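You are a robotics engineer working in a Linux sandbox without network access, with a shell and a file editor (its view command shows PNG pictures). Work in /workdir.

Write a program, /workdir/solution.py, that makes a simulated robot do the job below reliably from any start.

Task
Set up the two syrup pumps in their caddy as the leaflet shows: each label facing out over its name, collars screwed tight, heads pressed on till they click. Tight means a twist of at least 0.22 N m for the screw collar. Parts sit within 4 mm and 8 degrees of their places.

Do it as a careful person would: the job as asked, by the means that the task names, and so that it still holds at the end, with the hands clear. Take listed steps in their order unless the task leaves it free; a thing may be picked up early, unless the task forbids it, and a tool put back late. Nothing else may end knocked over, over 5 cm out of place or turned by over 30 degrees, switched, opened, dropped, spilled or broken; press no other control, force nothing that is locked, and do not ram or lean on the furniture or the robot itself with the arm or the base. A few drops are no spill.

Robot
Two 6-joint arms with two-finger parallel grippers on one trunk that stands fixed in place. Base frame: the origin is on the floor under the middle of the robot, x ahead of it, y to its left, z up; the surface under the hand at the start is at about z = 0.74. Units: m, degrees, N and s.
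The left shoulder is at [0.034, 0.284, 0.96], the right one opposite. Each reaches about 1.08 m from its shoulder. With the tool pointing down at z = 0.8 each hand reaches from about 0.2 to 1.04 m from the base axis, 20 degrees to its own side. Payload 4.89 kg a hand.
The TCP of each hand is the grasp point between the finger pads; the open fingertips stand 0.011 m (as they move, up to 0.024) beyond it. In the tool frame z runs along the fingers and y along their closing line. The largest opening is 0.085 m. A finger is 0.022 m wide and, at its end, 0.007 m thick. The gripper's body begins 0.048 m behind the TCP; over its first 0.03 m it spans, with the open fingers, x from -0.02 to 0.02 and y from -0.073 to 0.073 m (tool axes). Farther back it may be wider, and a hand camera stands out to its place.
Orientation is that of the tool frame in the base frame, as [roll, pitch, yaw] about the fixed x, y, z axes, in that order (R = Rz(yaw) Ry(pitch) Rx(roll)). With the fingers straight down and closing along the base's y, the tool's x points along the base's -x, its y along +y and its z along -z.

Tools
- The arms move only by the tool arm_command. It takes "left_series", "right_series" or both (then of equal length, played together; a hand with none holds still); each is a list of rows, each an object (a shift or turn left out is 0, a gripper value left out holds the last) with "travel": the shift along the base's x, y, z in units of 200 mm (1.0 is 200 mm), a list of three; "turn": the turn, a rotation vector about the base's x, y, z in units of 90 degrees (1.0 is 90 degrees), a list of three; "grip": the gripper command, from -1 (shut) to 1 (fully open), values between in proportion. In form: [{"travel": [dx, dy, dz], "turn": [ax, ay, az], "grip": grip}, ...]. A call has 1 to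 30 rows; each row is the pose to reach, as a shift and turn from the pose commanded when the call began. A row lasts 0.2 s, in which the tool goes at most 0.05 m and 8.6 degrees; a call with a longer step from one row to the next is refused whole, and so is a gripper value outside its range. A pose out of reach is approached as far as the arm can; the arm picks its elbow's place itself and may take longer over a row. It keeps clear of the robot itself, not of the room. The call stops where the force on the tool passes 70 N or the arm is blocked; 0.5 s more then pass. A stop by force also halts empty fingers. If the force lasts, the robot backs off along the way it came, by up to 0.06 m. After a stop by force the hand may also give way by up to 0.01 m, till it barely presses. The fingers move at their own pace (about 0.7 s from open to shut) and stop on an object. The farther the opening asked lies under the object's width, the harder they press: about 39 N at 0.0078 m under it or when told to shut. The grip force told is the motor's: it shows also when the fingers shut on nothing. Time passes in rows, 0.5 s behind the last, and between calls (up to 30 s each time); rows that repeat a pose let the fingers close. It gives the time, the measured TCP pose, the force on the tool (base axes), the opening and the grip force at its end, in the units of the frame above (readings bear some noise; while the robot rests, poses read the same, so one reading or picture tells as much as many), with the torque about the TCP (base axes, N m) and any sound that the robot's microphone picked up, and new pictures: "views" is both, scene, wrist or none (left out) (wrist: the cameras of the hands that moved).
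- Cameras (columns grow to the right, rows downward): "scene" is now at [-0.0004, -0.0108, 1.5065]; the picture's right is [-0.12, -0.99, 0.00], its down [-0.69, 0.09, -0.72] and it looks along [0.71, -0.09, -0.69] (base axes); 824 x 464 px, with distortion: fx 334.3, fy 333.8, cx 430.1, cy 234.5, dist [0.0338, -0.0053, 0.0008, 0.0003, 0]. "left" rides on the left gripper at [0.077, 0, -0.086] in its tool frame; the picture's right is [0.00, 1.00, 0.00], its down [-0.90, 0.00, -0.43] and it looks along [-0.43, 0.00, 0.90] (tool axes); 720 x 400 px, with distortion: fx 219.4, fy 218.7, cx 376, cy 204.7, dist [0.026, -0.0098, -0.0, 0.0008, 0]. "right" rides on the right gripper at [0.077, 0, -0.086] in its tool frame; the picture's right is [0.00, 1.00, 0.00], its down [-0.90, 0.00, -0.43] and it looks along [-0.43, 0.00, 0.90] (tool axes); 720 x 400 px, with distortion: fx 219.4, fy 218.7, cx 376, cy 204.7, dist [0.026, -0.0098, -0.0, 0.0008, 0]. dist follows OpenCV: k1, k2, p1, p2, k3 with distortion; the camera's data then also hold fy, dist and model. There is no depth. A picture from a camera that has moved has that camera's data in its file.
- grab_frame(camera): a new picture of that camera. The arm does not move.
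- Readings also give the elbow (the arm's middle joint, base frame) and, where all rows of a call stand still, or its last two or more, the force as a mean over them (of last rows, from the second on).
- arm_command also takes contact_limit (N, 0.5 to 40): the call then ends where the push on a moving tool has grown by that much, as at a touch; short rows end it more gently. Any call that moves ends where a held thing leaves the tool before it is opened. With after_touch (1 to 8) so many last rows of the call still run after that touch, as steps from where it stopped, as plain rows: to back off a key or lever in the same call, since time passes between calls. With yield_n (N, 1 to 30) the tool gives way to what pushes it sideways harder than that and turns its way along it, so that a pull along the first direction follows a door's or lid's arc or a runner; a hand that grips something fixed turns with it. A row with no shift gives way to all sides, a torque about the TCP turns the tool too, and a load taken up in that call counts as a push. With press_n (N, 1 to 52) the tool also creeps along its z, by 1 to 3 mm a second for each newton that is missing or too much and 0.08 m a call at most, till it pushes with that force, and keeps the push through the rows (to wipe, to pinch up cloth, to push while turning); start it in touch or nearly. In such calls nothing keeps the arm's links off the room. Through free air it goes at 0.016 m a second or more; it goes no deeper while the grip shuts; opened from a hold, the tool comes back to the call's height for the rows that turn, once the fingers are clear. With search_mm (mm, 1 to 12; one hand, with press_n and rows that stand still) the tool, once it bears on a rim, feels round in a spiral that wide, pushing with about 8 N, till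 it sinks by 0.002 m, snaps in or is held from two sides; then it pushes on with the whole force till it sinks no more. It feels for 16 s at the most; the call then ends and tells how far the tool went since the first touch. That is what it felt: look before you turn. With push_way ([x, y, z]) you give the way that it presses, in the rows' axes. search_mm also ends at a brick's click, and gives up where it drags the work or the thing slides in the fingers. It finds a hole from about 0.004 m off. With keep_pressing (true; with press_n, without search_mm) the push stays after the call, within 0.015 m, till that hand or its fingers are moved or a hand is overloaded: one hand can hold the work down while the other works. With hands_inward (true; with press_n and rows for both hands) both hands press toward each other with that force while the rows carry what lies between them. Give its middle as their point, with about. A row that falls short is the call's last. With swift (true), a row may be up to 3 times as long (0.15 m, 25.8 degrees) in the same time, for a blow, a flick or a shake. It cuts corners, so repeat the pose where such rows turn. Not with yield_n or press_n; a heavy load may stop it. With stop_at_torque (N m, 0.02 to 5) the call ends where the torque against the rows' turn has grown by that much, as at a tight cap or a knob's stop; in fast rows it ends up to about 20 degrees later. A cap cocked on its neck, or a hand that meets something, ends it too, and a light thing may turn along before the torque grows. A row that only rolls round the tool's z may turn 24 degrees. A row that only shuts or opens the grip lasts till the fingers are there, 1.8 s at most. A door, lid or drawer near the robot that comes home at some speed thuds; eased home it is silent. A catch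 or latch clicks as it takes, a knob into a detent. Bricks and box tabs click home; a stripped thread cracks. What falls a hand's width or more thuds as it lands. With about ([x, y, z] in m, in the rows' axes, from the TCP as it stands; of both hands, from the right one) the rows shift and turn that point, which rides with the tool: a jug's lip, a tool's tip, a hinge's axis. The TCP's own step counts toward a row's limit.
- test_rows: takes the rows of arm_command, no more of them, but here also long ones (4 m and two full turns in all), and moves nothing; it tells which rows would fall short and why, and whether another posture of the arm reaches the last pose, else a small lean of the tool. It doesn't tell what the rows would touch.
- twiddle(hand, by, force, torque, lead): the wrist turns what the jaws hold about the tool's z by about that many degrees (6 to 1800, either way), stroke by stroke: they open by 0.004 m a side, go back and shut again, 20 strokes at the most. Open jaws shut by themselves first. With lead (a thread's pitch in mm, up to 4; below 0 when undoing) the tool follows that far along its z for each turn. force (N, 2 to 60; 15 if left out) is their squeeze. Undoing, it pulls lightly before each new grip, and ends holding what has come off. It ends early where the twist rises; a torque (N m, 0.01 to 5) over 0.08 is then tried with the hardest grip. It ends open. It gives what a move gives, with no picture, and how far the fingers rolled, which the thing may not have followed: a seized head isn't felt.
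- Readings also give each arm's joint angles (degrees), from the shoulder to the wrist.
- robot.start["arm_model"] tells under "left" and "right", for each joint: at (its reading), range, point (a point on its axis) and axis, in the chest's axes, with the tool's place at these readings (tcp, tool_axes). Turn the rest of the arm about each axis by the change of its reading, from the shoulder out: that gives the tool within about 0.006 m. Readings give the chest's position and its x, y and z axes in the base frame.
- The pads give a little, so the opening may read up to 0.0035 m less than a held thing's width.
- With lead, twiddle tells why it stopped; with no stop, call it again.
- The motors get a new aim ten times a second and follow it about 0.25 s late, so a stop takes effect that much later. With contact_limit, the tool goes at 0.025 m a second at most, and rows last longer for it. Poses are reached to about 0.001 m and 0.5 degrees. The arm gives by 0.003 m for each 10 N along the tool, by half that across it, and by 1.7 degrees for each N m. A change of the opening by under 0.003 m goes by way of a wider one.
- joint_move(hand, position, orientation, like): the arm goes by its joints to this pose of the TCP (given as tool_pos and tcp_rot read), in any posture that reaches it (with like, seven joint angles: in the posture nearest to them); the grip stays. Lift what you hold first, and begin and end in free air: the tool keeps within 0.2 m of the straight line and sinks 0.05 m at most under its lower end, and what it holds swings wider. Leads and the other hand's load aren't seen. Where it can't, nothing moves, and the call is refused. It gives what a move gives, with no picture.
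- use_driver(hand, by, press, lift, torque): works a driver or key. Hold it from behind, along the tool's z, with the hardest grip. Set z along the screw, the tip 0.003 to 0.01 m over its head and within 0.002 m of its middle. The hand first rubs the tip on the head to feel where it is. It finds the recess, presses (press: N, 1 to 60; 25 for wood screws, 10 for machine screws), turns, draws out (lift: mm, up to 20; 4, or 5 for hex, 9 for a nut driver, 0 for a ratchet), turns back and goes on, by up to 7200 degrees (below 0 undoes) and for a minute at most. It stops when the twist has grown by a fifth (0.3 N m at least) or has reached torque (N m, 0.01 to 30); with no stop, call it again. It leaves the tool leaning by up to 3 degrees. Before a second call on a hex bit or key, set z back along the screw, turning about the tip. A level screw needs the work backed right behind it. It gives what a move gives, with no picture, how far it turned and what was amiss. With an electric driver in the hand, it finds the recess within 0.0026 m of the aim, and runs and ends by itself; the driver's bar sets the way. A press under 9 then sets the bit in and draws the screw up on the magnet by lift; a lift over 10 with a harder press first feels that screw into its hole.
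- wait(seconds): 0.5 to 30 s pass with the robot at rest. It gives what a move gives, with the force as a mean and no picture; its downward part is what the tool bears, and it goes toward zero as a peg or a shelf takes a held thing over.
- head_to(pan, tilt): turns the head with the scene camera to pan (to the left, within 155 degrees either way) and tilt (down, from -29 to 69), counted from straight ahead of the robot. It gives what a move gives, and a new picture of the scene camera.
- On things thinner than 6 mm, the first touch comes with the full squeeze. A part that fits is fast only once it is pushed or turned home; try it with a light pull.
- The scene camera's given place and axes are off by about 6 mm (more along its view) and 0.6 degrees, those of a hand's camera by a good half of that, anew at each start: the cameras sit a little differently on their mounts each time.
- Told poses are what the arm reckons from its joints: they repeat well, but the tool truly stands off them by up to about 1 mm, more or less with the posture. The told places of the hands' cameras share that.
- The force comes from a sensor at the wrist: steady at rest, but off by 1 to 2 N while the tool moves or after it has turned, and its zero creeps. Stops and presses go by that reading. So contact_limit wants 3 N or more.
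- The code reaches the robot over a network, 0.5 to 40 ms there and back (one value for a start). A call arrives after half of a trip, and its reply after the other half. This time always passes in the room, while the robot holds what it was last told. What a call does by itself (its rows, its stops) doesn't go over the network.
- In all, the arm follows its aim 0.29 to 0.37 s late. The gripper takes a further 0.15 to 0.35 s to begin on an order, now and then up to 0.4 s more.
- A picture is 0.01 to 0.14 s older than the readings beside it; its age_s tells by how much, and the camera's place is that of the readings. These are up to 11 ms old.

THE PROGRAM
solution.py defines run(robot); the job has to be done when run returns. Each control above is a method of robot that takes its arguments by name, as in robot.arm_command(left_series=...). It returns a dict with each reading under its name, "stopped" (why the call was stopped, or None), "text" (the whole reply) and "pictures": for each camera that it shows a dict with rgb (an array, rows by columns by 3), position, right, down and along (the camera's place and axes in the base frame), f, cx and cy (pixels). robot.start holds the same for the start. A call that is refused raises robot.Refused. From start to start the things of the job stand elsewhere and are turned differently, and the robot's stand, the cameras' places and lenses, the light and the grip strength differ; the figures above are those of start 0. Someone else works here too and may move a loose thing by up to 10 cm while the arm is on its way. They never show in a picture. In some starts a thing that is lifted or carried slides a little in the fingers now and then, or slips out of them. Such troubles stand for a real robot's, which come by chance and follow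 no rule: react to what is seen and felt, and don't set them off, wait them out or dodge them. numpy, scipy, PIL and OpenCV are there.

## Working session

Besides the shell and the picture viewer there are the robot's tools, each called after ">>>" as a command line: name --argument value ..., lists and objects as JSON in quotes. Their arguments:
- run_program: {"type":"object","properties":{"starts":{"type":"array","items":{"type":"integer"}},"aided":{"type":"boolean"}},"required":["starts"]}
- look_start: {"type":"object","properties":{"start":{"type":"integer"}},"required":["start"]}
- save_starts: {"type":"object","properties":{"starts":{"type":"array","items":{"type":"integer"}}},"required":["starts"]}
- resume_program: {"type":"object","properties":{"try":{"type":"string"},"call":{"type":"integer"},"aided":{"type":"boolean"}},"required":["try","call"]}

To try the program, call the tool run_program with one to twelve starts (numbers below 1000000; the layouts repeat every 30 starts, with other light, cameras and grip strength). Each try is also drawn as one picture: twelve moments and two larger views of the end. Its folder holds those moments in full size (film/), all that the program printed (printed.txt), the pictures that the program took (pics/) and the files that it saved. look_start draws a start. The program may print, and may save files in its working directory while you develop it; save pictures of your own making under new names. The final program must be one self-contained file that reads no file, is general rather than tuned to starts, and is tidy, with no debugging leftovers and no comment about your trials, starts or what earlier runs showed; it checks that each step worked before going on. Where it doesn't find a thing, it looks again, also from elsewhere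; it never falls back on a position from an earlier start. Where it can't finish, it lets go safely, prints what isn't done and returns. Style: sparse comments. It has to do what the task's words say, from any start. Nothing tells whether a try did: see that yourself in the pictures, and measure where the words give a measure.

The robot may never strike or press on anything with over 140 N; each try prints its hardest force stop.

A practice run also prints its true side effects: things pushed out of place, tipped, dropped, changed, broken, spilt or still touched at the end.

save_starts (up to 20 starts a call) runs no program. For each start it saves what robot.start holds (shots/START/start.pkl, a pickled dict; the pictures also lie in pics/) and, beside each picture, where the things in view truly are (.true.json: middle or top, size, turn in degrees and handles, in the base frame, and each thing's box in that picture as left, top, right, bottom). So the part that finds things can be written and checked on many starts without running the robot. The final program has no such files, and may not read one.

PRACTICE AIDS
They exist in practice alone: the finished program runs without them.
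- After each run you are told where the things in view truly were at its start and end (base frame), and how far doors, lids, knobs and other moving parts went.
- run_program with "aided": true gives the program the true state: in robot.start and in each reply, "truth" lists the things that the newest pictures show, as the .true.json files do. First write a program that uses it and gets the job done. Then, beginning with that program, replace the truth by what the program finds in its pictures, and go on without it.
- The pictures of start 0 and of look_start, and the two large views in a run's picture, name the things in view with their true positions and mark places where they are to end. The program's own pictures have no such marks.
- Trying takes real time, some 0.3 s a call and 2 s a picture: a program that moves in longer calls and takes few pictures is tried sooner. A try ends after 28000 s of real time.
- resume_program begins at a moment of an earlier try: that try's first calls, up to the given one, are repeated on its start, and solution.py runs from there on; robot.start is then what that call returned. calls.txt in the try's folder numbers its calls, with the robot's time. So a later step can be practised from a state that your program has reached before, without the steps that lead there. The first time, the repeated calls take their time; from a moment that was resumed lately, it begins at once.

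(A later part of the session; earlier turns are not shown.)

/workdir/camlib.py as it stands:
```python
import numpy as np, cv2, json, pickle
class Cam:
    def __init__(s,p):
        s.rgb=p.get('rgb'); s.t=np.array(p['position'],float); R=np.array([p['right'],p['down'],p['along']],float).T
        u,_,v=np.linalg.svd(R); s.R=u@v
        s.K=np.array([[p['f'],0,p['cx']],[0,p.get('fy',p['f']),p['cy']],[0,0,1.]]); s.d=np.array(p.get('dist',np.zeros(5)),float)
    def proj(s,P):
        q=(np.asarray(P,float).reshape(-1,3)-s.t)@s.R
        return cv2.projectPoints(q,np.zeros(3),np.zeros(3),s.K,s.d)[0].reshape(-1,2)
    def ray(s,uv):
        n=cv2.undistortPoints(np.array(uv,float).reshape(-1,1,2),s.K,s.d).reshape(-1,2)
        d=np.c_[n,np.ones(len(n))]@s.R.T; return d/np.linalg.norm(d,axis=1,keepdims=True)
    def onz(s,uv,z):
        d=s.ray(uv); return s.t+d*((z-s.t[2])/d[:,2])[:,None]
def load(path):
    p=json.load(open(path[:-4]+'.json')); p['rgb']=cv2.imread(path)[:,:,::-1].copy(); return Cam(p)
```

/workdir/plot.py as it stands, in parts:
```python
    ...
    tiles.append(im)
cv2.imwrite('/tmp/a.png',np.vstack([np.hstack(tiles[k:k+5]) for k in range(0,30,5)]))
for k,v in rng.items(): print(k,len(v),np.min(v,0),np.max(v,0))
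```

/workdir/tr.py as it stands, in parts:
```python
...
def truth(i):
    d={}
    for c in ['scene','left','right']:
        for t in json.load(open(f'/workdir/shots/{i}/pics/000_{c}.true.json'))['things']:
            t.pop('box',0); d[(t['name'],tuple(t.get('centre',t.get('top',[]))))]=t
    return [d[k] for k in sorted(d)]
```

```bash
cd /workdir; ls runs runs/003_start0 runs/003_start0/pics | tr '\n' ' '; head -c 1500 runs/003_start0/printed.txt; head -5 runs/003_start0/calls.txt | cut -c1-300; cat > mont.py <<'E'
import sys, cv2, numpy as np
def mont(files,out='/tmp/a.png',cols=2,scale=1.0,crop=None):
    T=[]
    for f in files:
        im=cv2.imread(f) if isinstance(f,str) else f
        if crop: im=im[crop[1]:crop[3],crop[0]:crop[2]]
        im=cv2.resize(im,None,fx=scale,fy=scale,interpolation=cv2.INTER_CUBIC if scale>1 else cv2.INTER_AREA)
        if isinstance(f,str): cv2.putText(im,f.split('/')[-1][:-4],(3,14),0,.5,(0,255,255))
        T.append(im)
    h=max(t.shape[0] for t in T); w=max(t.shape[1] for t in T)
    W=np.zeros((h*((len(T)+cols-1)//cols),w*cols,3),np.uint8)
    for i,t in enumerate(T): W[i//cols*h:i//cols*h+t.shape[0],i%cols*w:i%cols*w+t.shape[1]]=t
    cv2.imwrite(out,W)
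E
python3 -c "
from mont import *; import glob
f=sorted(glob.glob('runs/003_start0/pics/*right.png')); print(f)
mont([x for x in f if '002' in x.split('/')[-1]] or f[:1],cols=1,scale=2.5)
im=cv2.imread('/tmp/a.png'); cv2.imwrite('/tmp/a.png',im[::-1,::-1])"
```

```text
runs: 003_start0  runs/003_start0: calls.txt film film.png pics printed.txt solution.py  runs/003_start0/pics: 000_left.json 000_left.png 000_right.json 000_right.png 000_scene.json 000_scene.png 002_right.json 002_right.png 003_right.json 003_right.png 005_right.json 005_right.png 006_right.json 006_right.png 007_right.json 007_right.png 009_right.json 009_right.png 011_right.json 011_right.png 013_right.json 013_right.png 014_right.json 014_right.png 016_right.json 016_right.png 018_right.json 018_right.png 020_right.json 020_right.png 022_right.json 022_right.png 025_right.json 025_right.png 027_right.json 027_right.png 031_left.json 031_left.png 033_left.json 033_left.png 035_left.json 035_left.png ['Refused', 'start']
look [1.038 0.02  0.98 ] [0.9737, -0.0277, 0.9858] [17.5, 74.8, 0.0, 2.7, 104.0, 98.2, 15.7]
clock: 4.7
left_tool_pos: [0.5498, 0.4201, 1.0797]
left_tcp_rot: [180.0, 0.0, 180.0]
left_force: [0.0, -0.2, 0.1]
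left_wrist_torque: [0.02, 0.01, -0.01]
left_finger_gap: 0.0853
left_finger_force: 0.0
left_joint angles: [-15.9, -2.1, 0.0, 101.4, 99.2, 90.0, -15.9]
left_elbow: [0.047, 0.4089, 1.3851]
right_tool_pos: [0.9737, -0.0277, 0.9858]
right_tcp_rot: [-179.8, 27.6, 179.9]
right_force: [0.6, 0.4, 0.1]
right_wrist_torque: [-0.09, 0.1, -0.06]
right_finger_gap: 0.0853
right_finger_force: 0.1
right_joint angles: [17.5, 74.8, 0.0, 2.7, 104.0, 98.2, 15.7]
right_elbow: [0.4491, -0.2898, 1.071]
right hand out of reach, approached as far as the arm can: row 10 (row 10: joint 3 at its end (1 is at the shoulder); short by 0.038 m and 2.0 degrees)
right joints allow a turn about the tool's z of: [160.0, -190.0]
chest position: [0.0, -0.0001, 0.96]
chest axes: [[1.0, 0.0001, 0.0], [-0.0001, 1.0, 0.0], [0.0, 0.0, 1.0]]
head pan, tilt: [-7.2, 44.0]
{'stopped': None, 'clock': 4.7, 'left_tool_pos': [0.5498, 0.4201, 1.0797], 'left_tcp_rot': [180.0, 0.0, 180.0], 'left_force': [0.0, -0.2, 0.1], 'left_wrist_torque': [0.02, 0.01, -0.01], 'left_finger_gap': 0.0853, 'left_finger_force': 0.0, 'left_joint angles': [-15.9, -2.1, 0.0, 101.4, 99.2, 90.0, -15.9], 'left_elbow': [0.047, 0.4089, 1.3851], 'right_tool_pos': [0.9737, -0.0277, 0.9858], 'right_tcp_rot': [-179.8, 27.6, 179.9], 'righ1 2.0 s arm_command
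2 4.7 s arm_command
3 5.5 s arm_command
4 6.4 s arm_command
5 7.2 s arm_command
['runs/003_start0/pics/000_right.png', 'runs/003_start0/pics/002_right.png', 'runs/003_start0/pics/003_right.png', 'runs/003_start0/pics/005_right.png', 'runs/003_start0/pics/006_right.png', 'runs/003_start0/pics/007_right.png', 'runs/003_start0/pics/009_right.png', 'runs/003_start0/pics/011_right.png', 'runs/003_start0/pics/013_right.png', 'runs/003_start0/pics/014_right.png', 'runs/003_start0/pics/016_right.png', 'runs/003_start0/pics/018_right.png', 'runs/003_start0/pics/020_right.png', 'runs/003_start0/pics/022_right.png', 'runs/003_start0/pics/025_right.png', 'runs/003_start0/pics/027_right.png']
```

View /tmp/a.png

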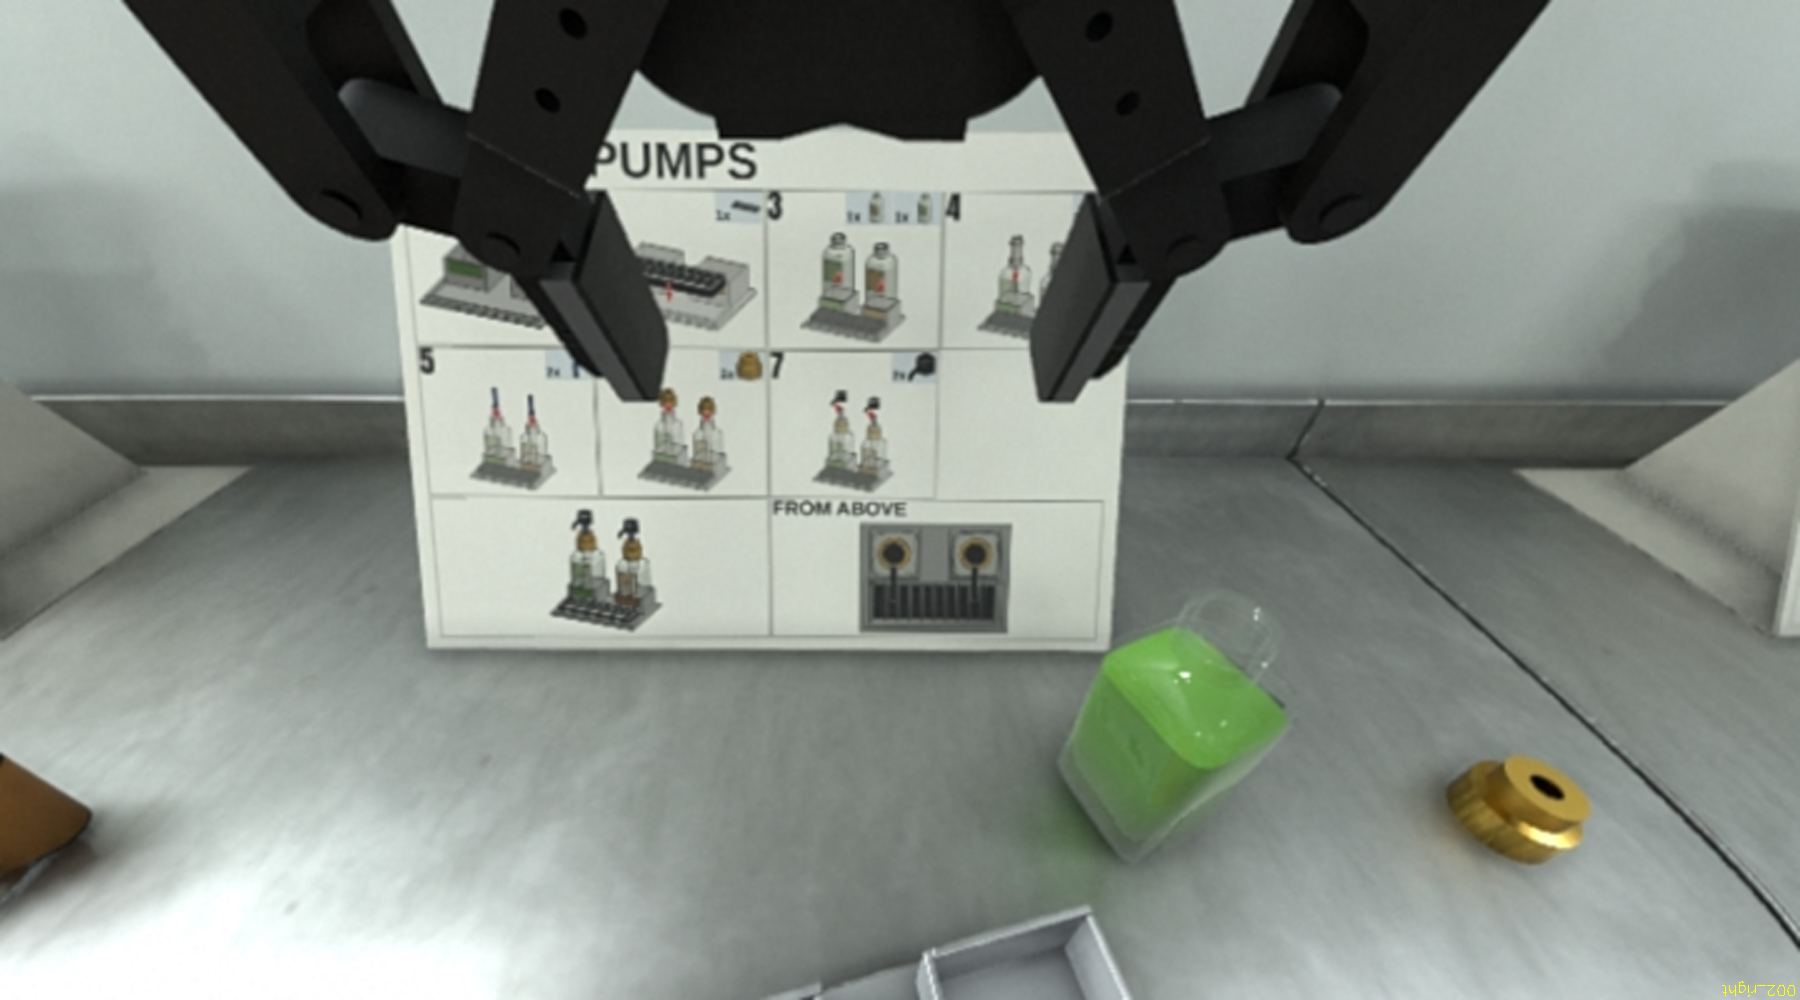

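```bash
cd /workdir; python3 -c "
from mont import *; import glob
d='runs/003_start0/pics/'
mont([d+x+'.png' for x in ['009_right','011_right','013_right','014_right','016_right','018_right']],scale=1.8,crop=(120,10,630,340))
mont([d+x+'.png' for x in ['020_right','022_right','025_right','027_right','031_left','033_left']],out='/tmp/b.png',scale=1.8,crop=(120,10,630,340))
"
```

```text
(no output)
```

View /tmp/a.png

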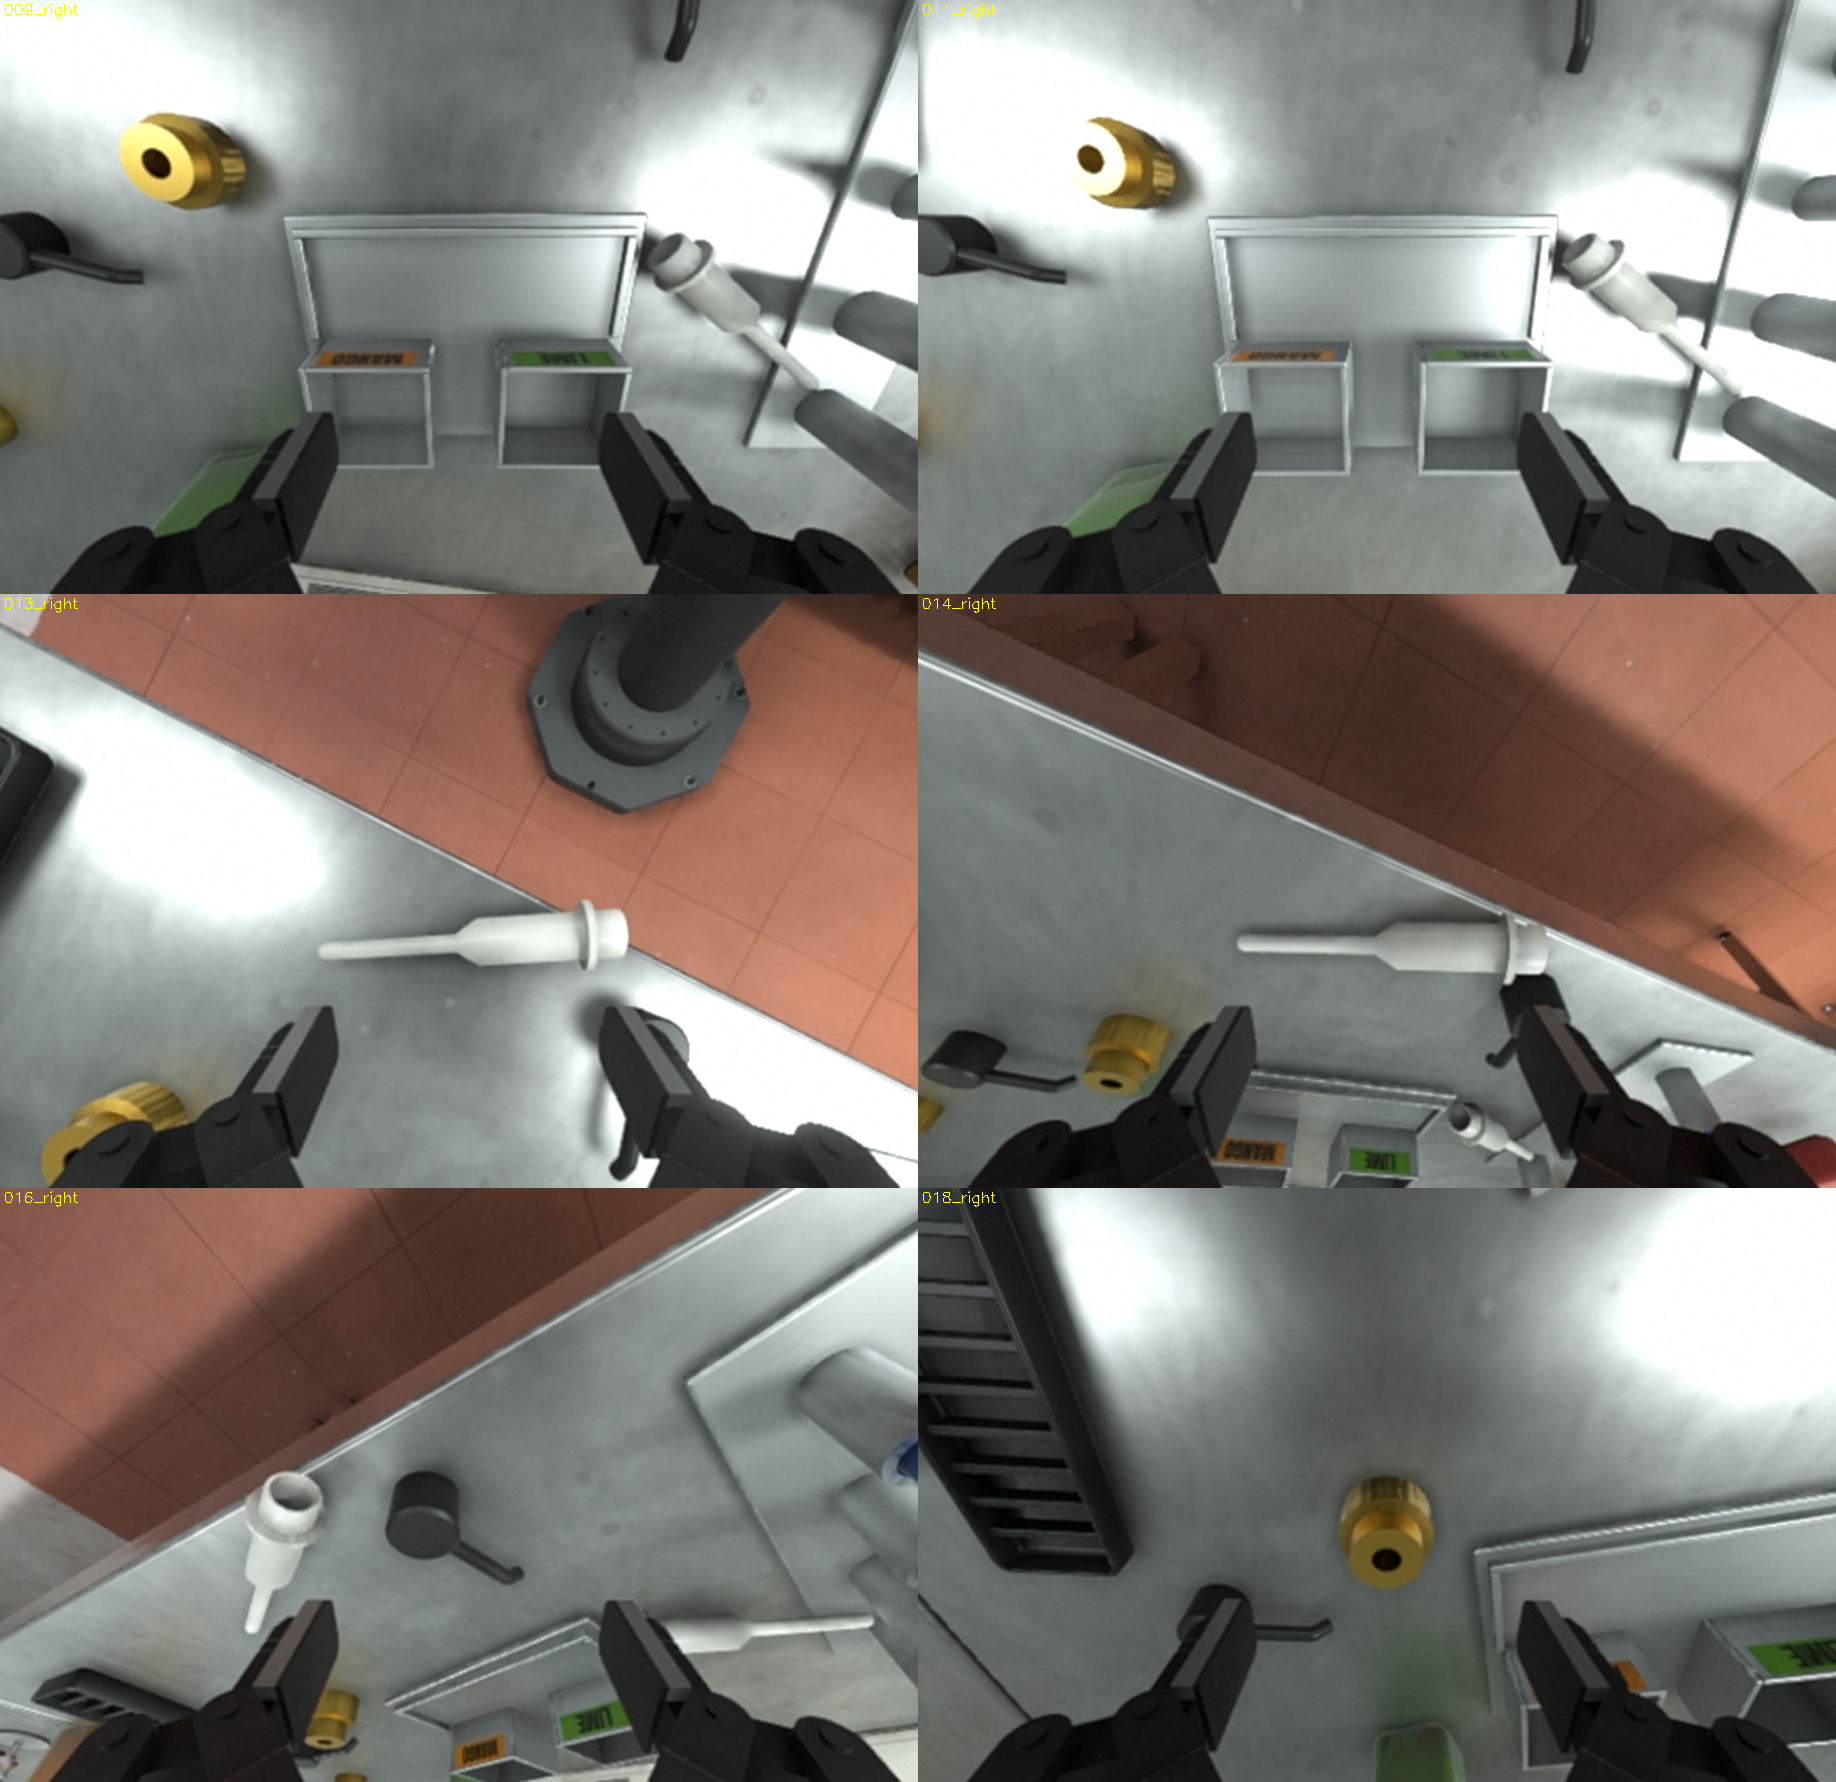

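View /tmp/b.png

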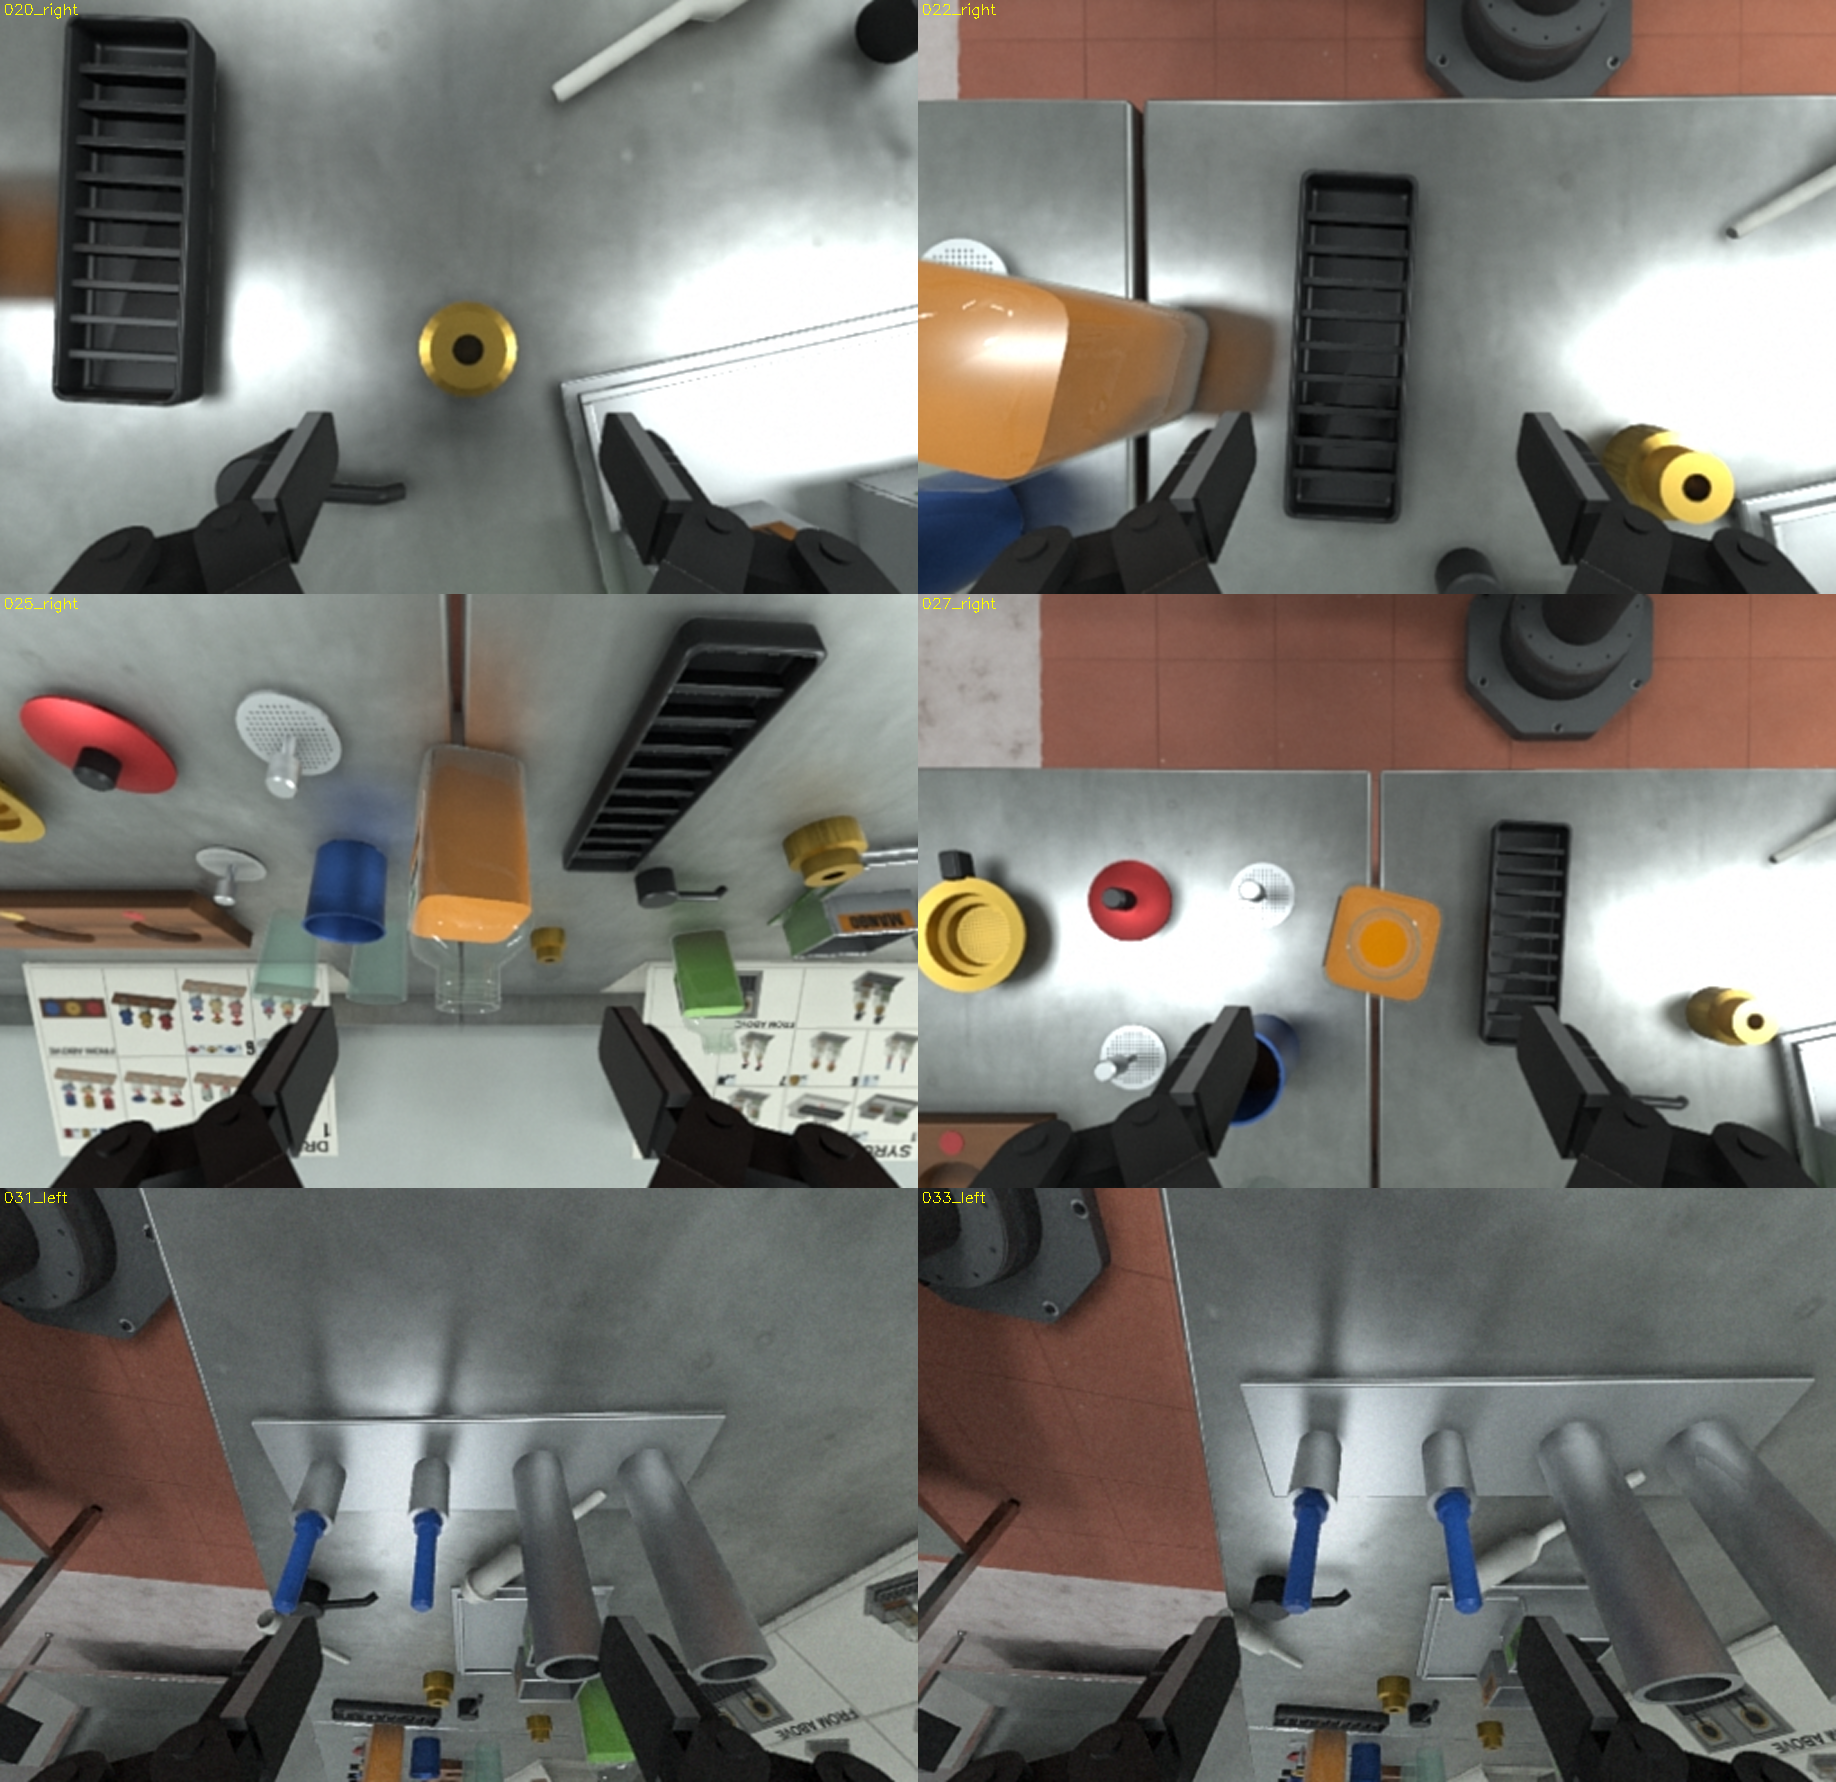

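```bash
cd /workdir; cat >> camlib.py <<'E'
def ortho(c,o,u,v,su,sv,res=0.00025,grid=True):
    o,u,v=map(lambda a:np.array(a,float),(o,u,v))
    a=np.arange(-su,su,res); b=np.arange(sv,-sv,-res)
    P=o+a[None,:,None]*u+b[:,None,None]*v
    q=(P-c.t)@c.R; x=q[...,0]/q[...,2]; y=q[...,1]/q[...,2]; r2=x*x+y*y; k1,k2,p1,p2,k3=c.d
    g=1+k1*r2+k2*r2*r2
    U=c.K[0,0]*(x*g+2*p1*x*y+p2*(r2+2*x*x))+c.K[0,2]; V=c.K[1,1]*(y*g+p1*(r2+2*y*y)+2*p2*x*y)+c.K[1,2]
    im=cv2.remap(c.rgb[:,:,::-1].copy(),U.astype(np.float32),V.astype(np.float32),cv2.INTER_CUBIC)
    if grid:
        for i in range(-int(su*100),int(su*100)+1):
            X=int(round((i/100+su)/res)); cv2.putText(im,str(i*10),(X-8,10),0,.33,(0,0,255))
            for j in range(-int(sv*100),int(sv*100)+1):
                Y=int(round((sv-j/100)/res)); cv2.circle(im,(X,Y),1,(0,0,255),-1)
                if i==0: cv2.putText(im,str(j*10),(0,Y+3),0,.33,(0,0,255))
    return im
def ax(a): a=np.radians(a); return np.array([np.cos(a),np.sin(a),0]),np.array([-np.sin(a),np.cos(a),0])
E
python3 -c "
from camlib import *; from tr import *; from mont import *
for i in range(30):
    t=[t for t in truth(i) if t['name']=='syrup caddy'][0]; u,v=ax(t['yaw'])
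    s=''
    for k in(-1,1):
        p=np.array(t['centre'])+k*0.049*u+0.031*v
        s+=' L %.3f R %.3f |'%(np.hypot(p[0]-.06,p[1]-.42),np.hypot(p[0]-.06,p[1]+.42))
    far=[(t['name'][:11],round(min(np.hypot(t['centre'][0]-.06,abs(t['centre'][1])-.42),9),3).item()) for t in truth(i) if 'size' in t and np.hypot(t['centre'][0]-.06,abs(t['centre'][1])-.42)>0.9]
    print(i,s,far)
mont([f'shots/{i}/pics/000_right.png' for i in range(6)],crop=(80,220,680,400),scale=1.5)
"
```

```text
0  L 0.913 R 0.918 | L 0.977 R 0.896 | [('lime syrup ', 0.966), ('screw colla', 0.922)]
1  L 0.776 R 0.846 | L 0.853 R 0.938 | []
2  L 0.848 R 0.819 | L 0.886 R 0.916 | []
3  L 0.933 R 0.922 | L 0.835 R 0.870 | []
4  L 0.898 R 0.885 | L 0.862 R 0.940 | [('screw colla', 0.925), ('syrup caddy', 0.908)]
5  L 0.820 R 0.808 | L 0.916 R 0.875 | []
6  L 0.871 R 0.844 | L 0.956 R 0.850 | []
7  L 0.805 R 0.808 | L 0.733 R 0.835 | [('screw colla', 0.915)]
8  L 0.818 R 0.916 | L 0.909 R 0.999 | []
9  L 0.904 R 0.921 | L 0.951 R 0.879 | [('pump barrel', 0.97), ('screw colla', 0.964)]
10  L 0.842 R 0.796 | L 0.892 R 0.894 | []
11  L 0.911 R 0.833 | L 0.826 R 0.749 | []
12  L 0.823 R 0.873 | L 0.873 R 0.826 | [('pump barrel', 0.946)]
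13  L 0.910 R 0.883 | L 0.843 R 0.906 | []
14  L 0.877 R 0.810 | L 0.967 R 0.892 | [('pump barrel', 0.911)]
15  L 0.901 R 1.020 | L 0.958 R 0.994 | [('lime syrup ', 0.918), ('mango syrup', 0.93), ('syrup caddy', 0.904)]
16  L 0.928 R 0.879 | L 0.852 R 0.786 | [('pump barrel', 0.906)]
17  L 0.968 R 0.843 | L 0.928 R 0.893 | [('pump head', 1.039)]
18  L 0.902 R 0.822 | L 0.961 R 0.788 | [('pump barrel', 0.926)]
19  L 0.996 R 0.908 | L 0.911 R 0.820 | []
20  L 0.886 R 0.865 | L 0.796 R 0.788 | []
21  L 0.783 R 0.790 | L 0.863 R 0.878 | []
22  L 0.866 R 0.849 | L 0.960 R 0.880 | []
23  L 0.837 R 0.856 | L 0.893 R 0.816 | [('lime syrup ', 0.947), ('mango syrup', 0.906)]
24  L 0.833 R 0.731 | L 0.833 R 0.818 | []
25  L 0.808 R 0.807 | L 0.862 R 0.759 | []
26  L 0.868 R 0.785 | L 0.879 R 0.874 | []
27  L 0.822 R 0.868 | L 0.884 R 0.835 | [('pump barrel', 0.925), ('screw colla', 0.915)]
28  L 0.860 R 0.910 | L 0.907 R 0.864 | [('screw colla', 1.001)]
29  L 0.895 R 0.904 | L 0.992 R 0.949 | [('mango syrup', 0.941)]
```

View /tmp/a.png

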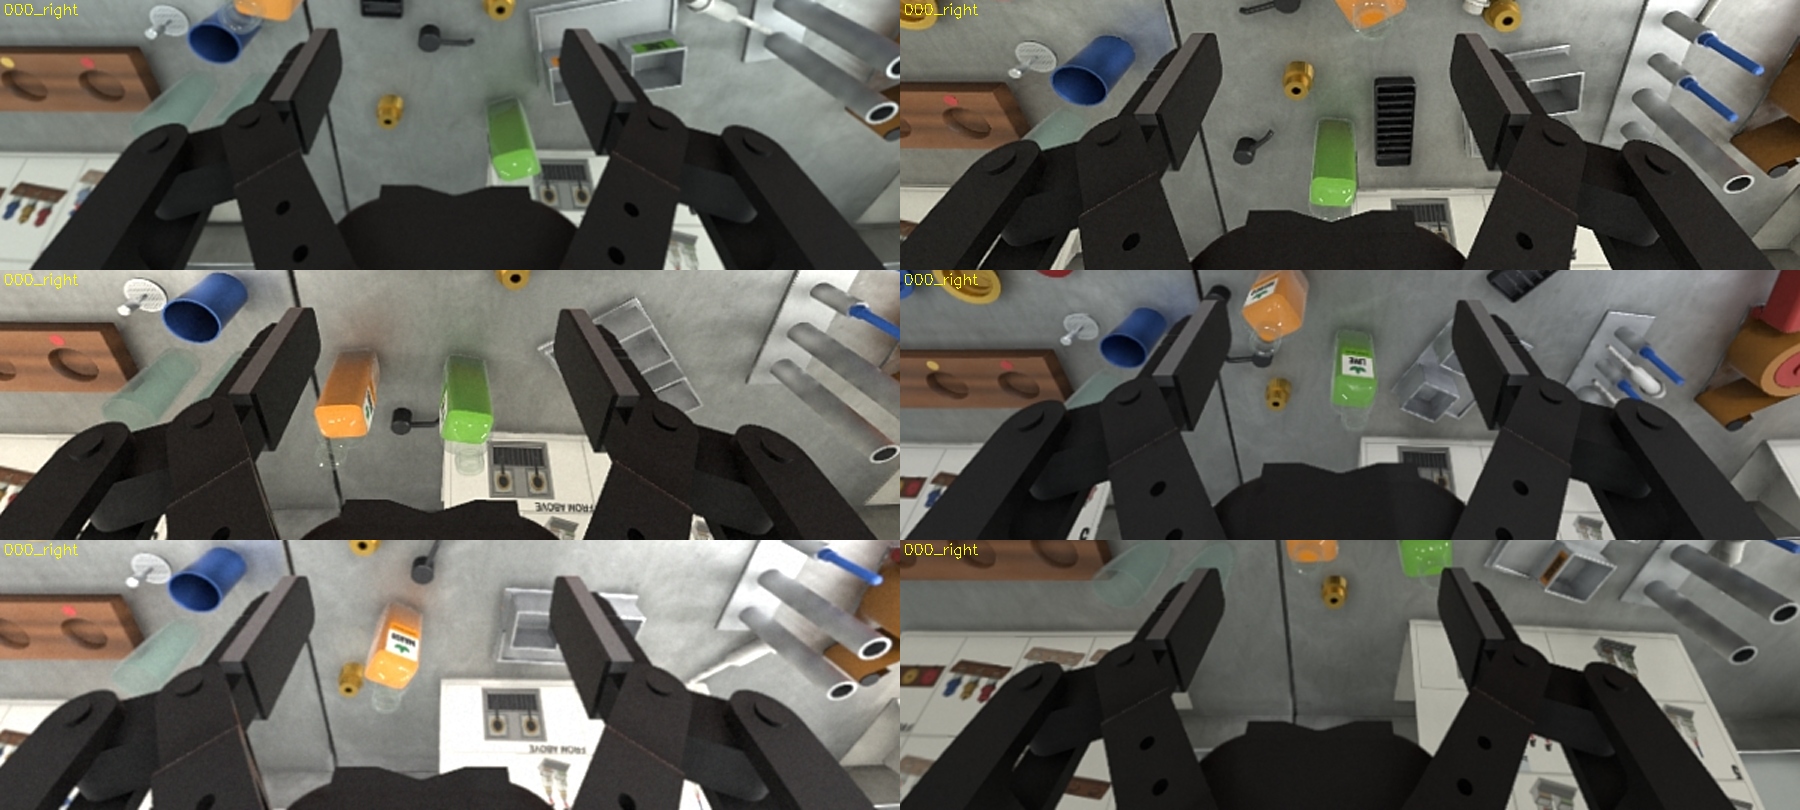

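```bash
cd /workdir; python3 -c "
from camlib import *; from mont import *
d='runs/003_start0/pics/'
c=load(d+'009_right.png'); u,v=ax(-78)
A=ortho(c,[.853,-.049,.785],u,v,.11,.085); B=ortho(c,[.853,-.049,.75],u,v,.11,.085)
c=load(d+'013_right.png'); u,v=ax(117)
C=ortho(c,[.645,-.098,.751],u+[0,0,.1],v,.11,.085)
c=load(d+'025_right.png')
D=ortho(c,[.739,-.437,.81],[0,1,0],[0,0,1],.11,.085)
mont([A,B,C,D])
"
```

```text
(no output)
```

View /tmp/a.png

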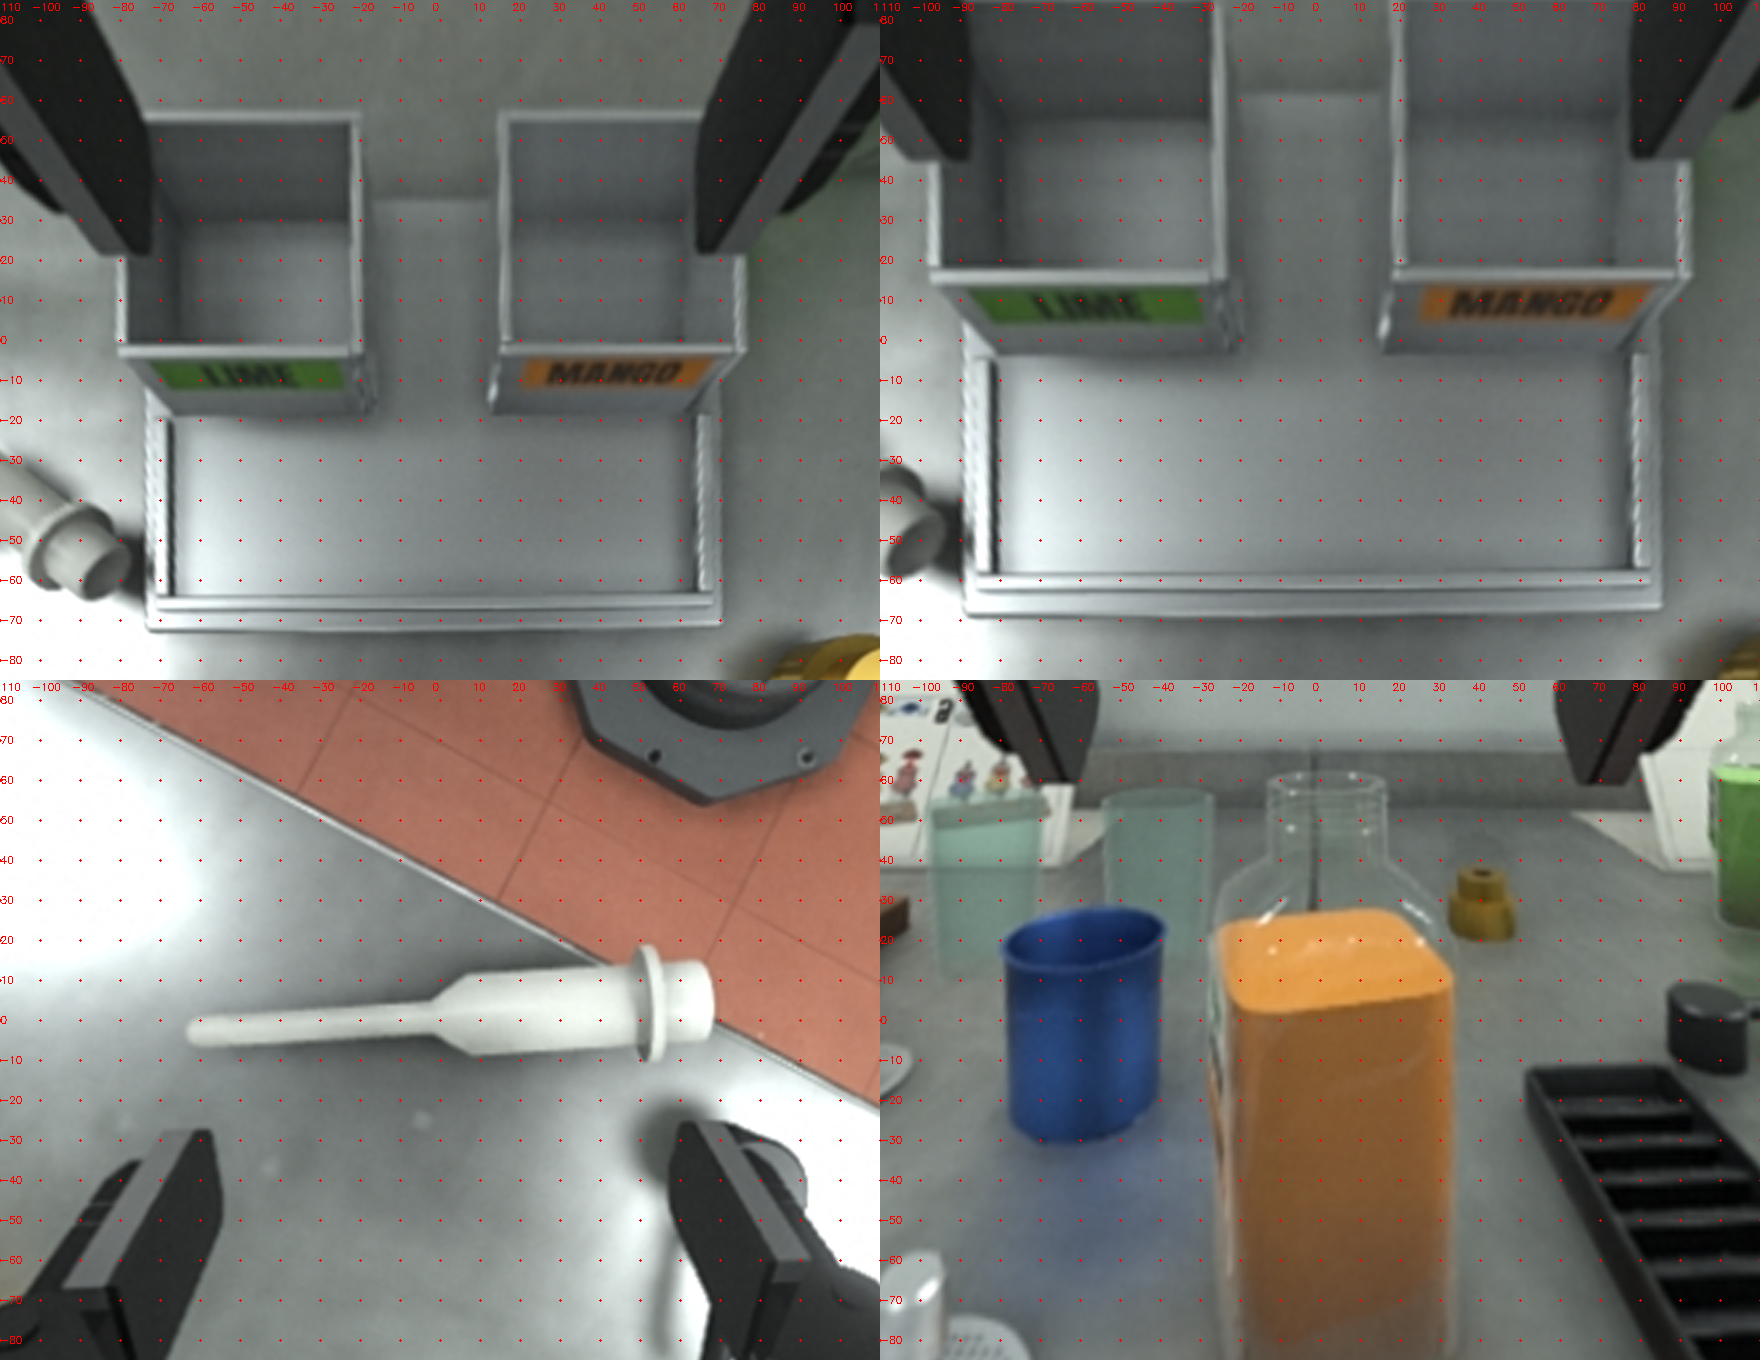

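```bash
cd /workdir; cat > cal.py <<'E'
from camlib import *
import glob, itertools, time, copy
from scipy.optimize import least_squares
from scipy.spatial.transform import Rotation as Rot
def feats(c):
    g=cv2.cvtColor(c.rgb,cv2.COLOR_RGB2GRAY)
    m=np.full(g.shape,255,np.uint8)
    cv2.fillPoly(m,[np.array([[70,400],[150,280],[220,265],[265,222],[320,222],[325,280],[305,325],[450,325],[430,280],[435,222],[490,222],[535,265],[605,280],[690,400]])],0)
    k,d=cv2.SIFT_create(1200,contrastThreshold=0.02,enable_precise_upscale=True).detectAndCompute(g,m)
    return np.array([p.pt for p in k]),np.sqrt(d/d.sum(1,keepdims=True))
def apply(c,x):
    c=copy.copy(c); c.t=c.t+c.R@x[:3]; c.R=c.R@Rot.from_rotvec(x[3:6]).as_matrix()
    if len(x)>6:
        c.K=c.K.copy(); c.K[0,0]*=1+x[6]; c.K[1,1]*=1+x[6]; c.K[0,2]+=x[7]*219; c.K[1,2]+=x[8]*219
    if len(x)>9: c.d=c.d+np.r_[x[9],0,0,0,0]
    return c
def epi(a,b,ua,ub):
    ra,rb=a.ray(ua),b.ray(ub); t=b.t-a.t; t/=np.linalg.norm(t)
    na,nb=np.cross(t,ra),np.cross(t,rb)
    return 219*(na*rb).sum(1)/np.sqrt((na**2).sum(1)+(nb**2).sum(1)+1e-6)
def matches(C):
    F=[feats(c) for c in C]; M=[]
    for i,j in itertools.combinations(range(len(C)),2):
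        if np.linalg.norm(C[i].t-C[j].t)<0.04: continue
        m=[(a.queryIdx,a.trainIdx) for a,b in cv2.BFMatcher().knnMatch(F[i][1],F[j][1],k=2) if a.distance<0.75*b.distance]
        if len(m)<8: continue
        m=np.array(m); ua,ub=F[i][0][m[:,0]],F[j][0][m[:,1]]
        ok=np.abs(epi(C[i],C[j],ua,ub))<8
        if ok.sum()>=8: M.append((i,j,ua[ok],ub[ok]))
    return M
def calib(C,n=6,M=None):
    M=M or matches(C)
    def res(x):
        D=[apply(c,x) for c in C]
        return np.concatenate([epi(D[i],D[j],a,b) for i,j,a,b in M])
    x=np.zeros(n)
    for s in(2,0.7,0.3): r=least_squares(res,x,loss='cauchy',f_scale=s,x_scale=0.003); x=r.x
    e=res(x); sd=np.sqrt(np.diag(np.linalg.inv(r.jac.T@r.jac)))*0.3
    print(len(M),len(e),'med',np.median(np.abs(e)).round(3),'x',np.round(x*1000,2),'sd',np.round(sd*1000,2))
    return x
if __name__=='__main__':
    C=[load(f) for f in sorted(glob.glob('runs/003_start0/pics/*right.png'))]
    M=matches(C)
    x=calib(C,6,M); calib(C,9,M); calib(C,10,M); np.save('/tmp/x0r.npy',x)
E
python3 cal.py; python3 -c "
from cal import *; from mont import *
x=np.load('/tmp/x0r.npy')
d='runs/003_start0/pics/'
L=lambda n: apply(load(d+n+'_right.png'),x)
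c=L('009'); u,v=ax(-78)
A=ortho(c,[.853,-.049,.785],u,v,.11,.085); B=ortho(c,[.853,-.049,.75],u,v,.11,.085)
c=L('013'); u,v=ax(120.5)
C=ortho(c,[.645,-.098,.7505],u*.995+[0,0,.1],v,.088,.068,res=.0002)
c=L('025')
D=ortho(c,[.739,-.437,.81],[0,1,0],[0,0,1],.11,.085)
mont([A,B,C,D])
"
```

```text
15 224 med 0.302 x [  6.89  -0.43  -2.5  -10.99  -3.28  -5.15] sd [4.46 1.87 1.53 2.75 1.13 2.7 ]
15 224 med 0.27 x [  9.85  -3.57   1.41  11.43  -2.74  -9.74  -5.2   -0.47 -26.7 ] sd [3.64 2.   1.86 4.67 1.73 2.06 3.93 3.77 4.76]
15 224 med 0.289 x [  1.45  -2.46   6.04  10.95  -8.17  -4.88 -10.48 -15.81 -18.73  -2.63] sd [2.4  2.05 1.04 5.22 1.99 1.61 4.67 5.29 4.88 1.47]
```

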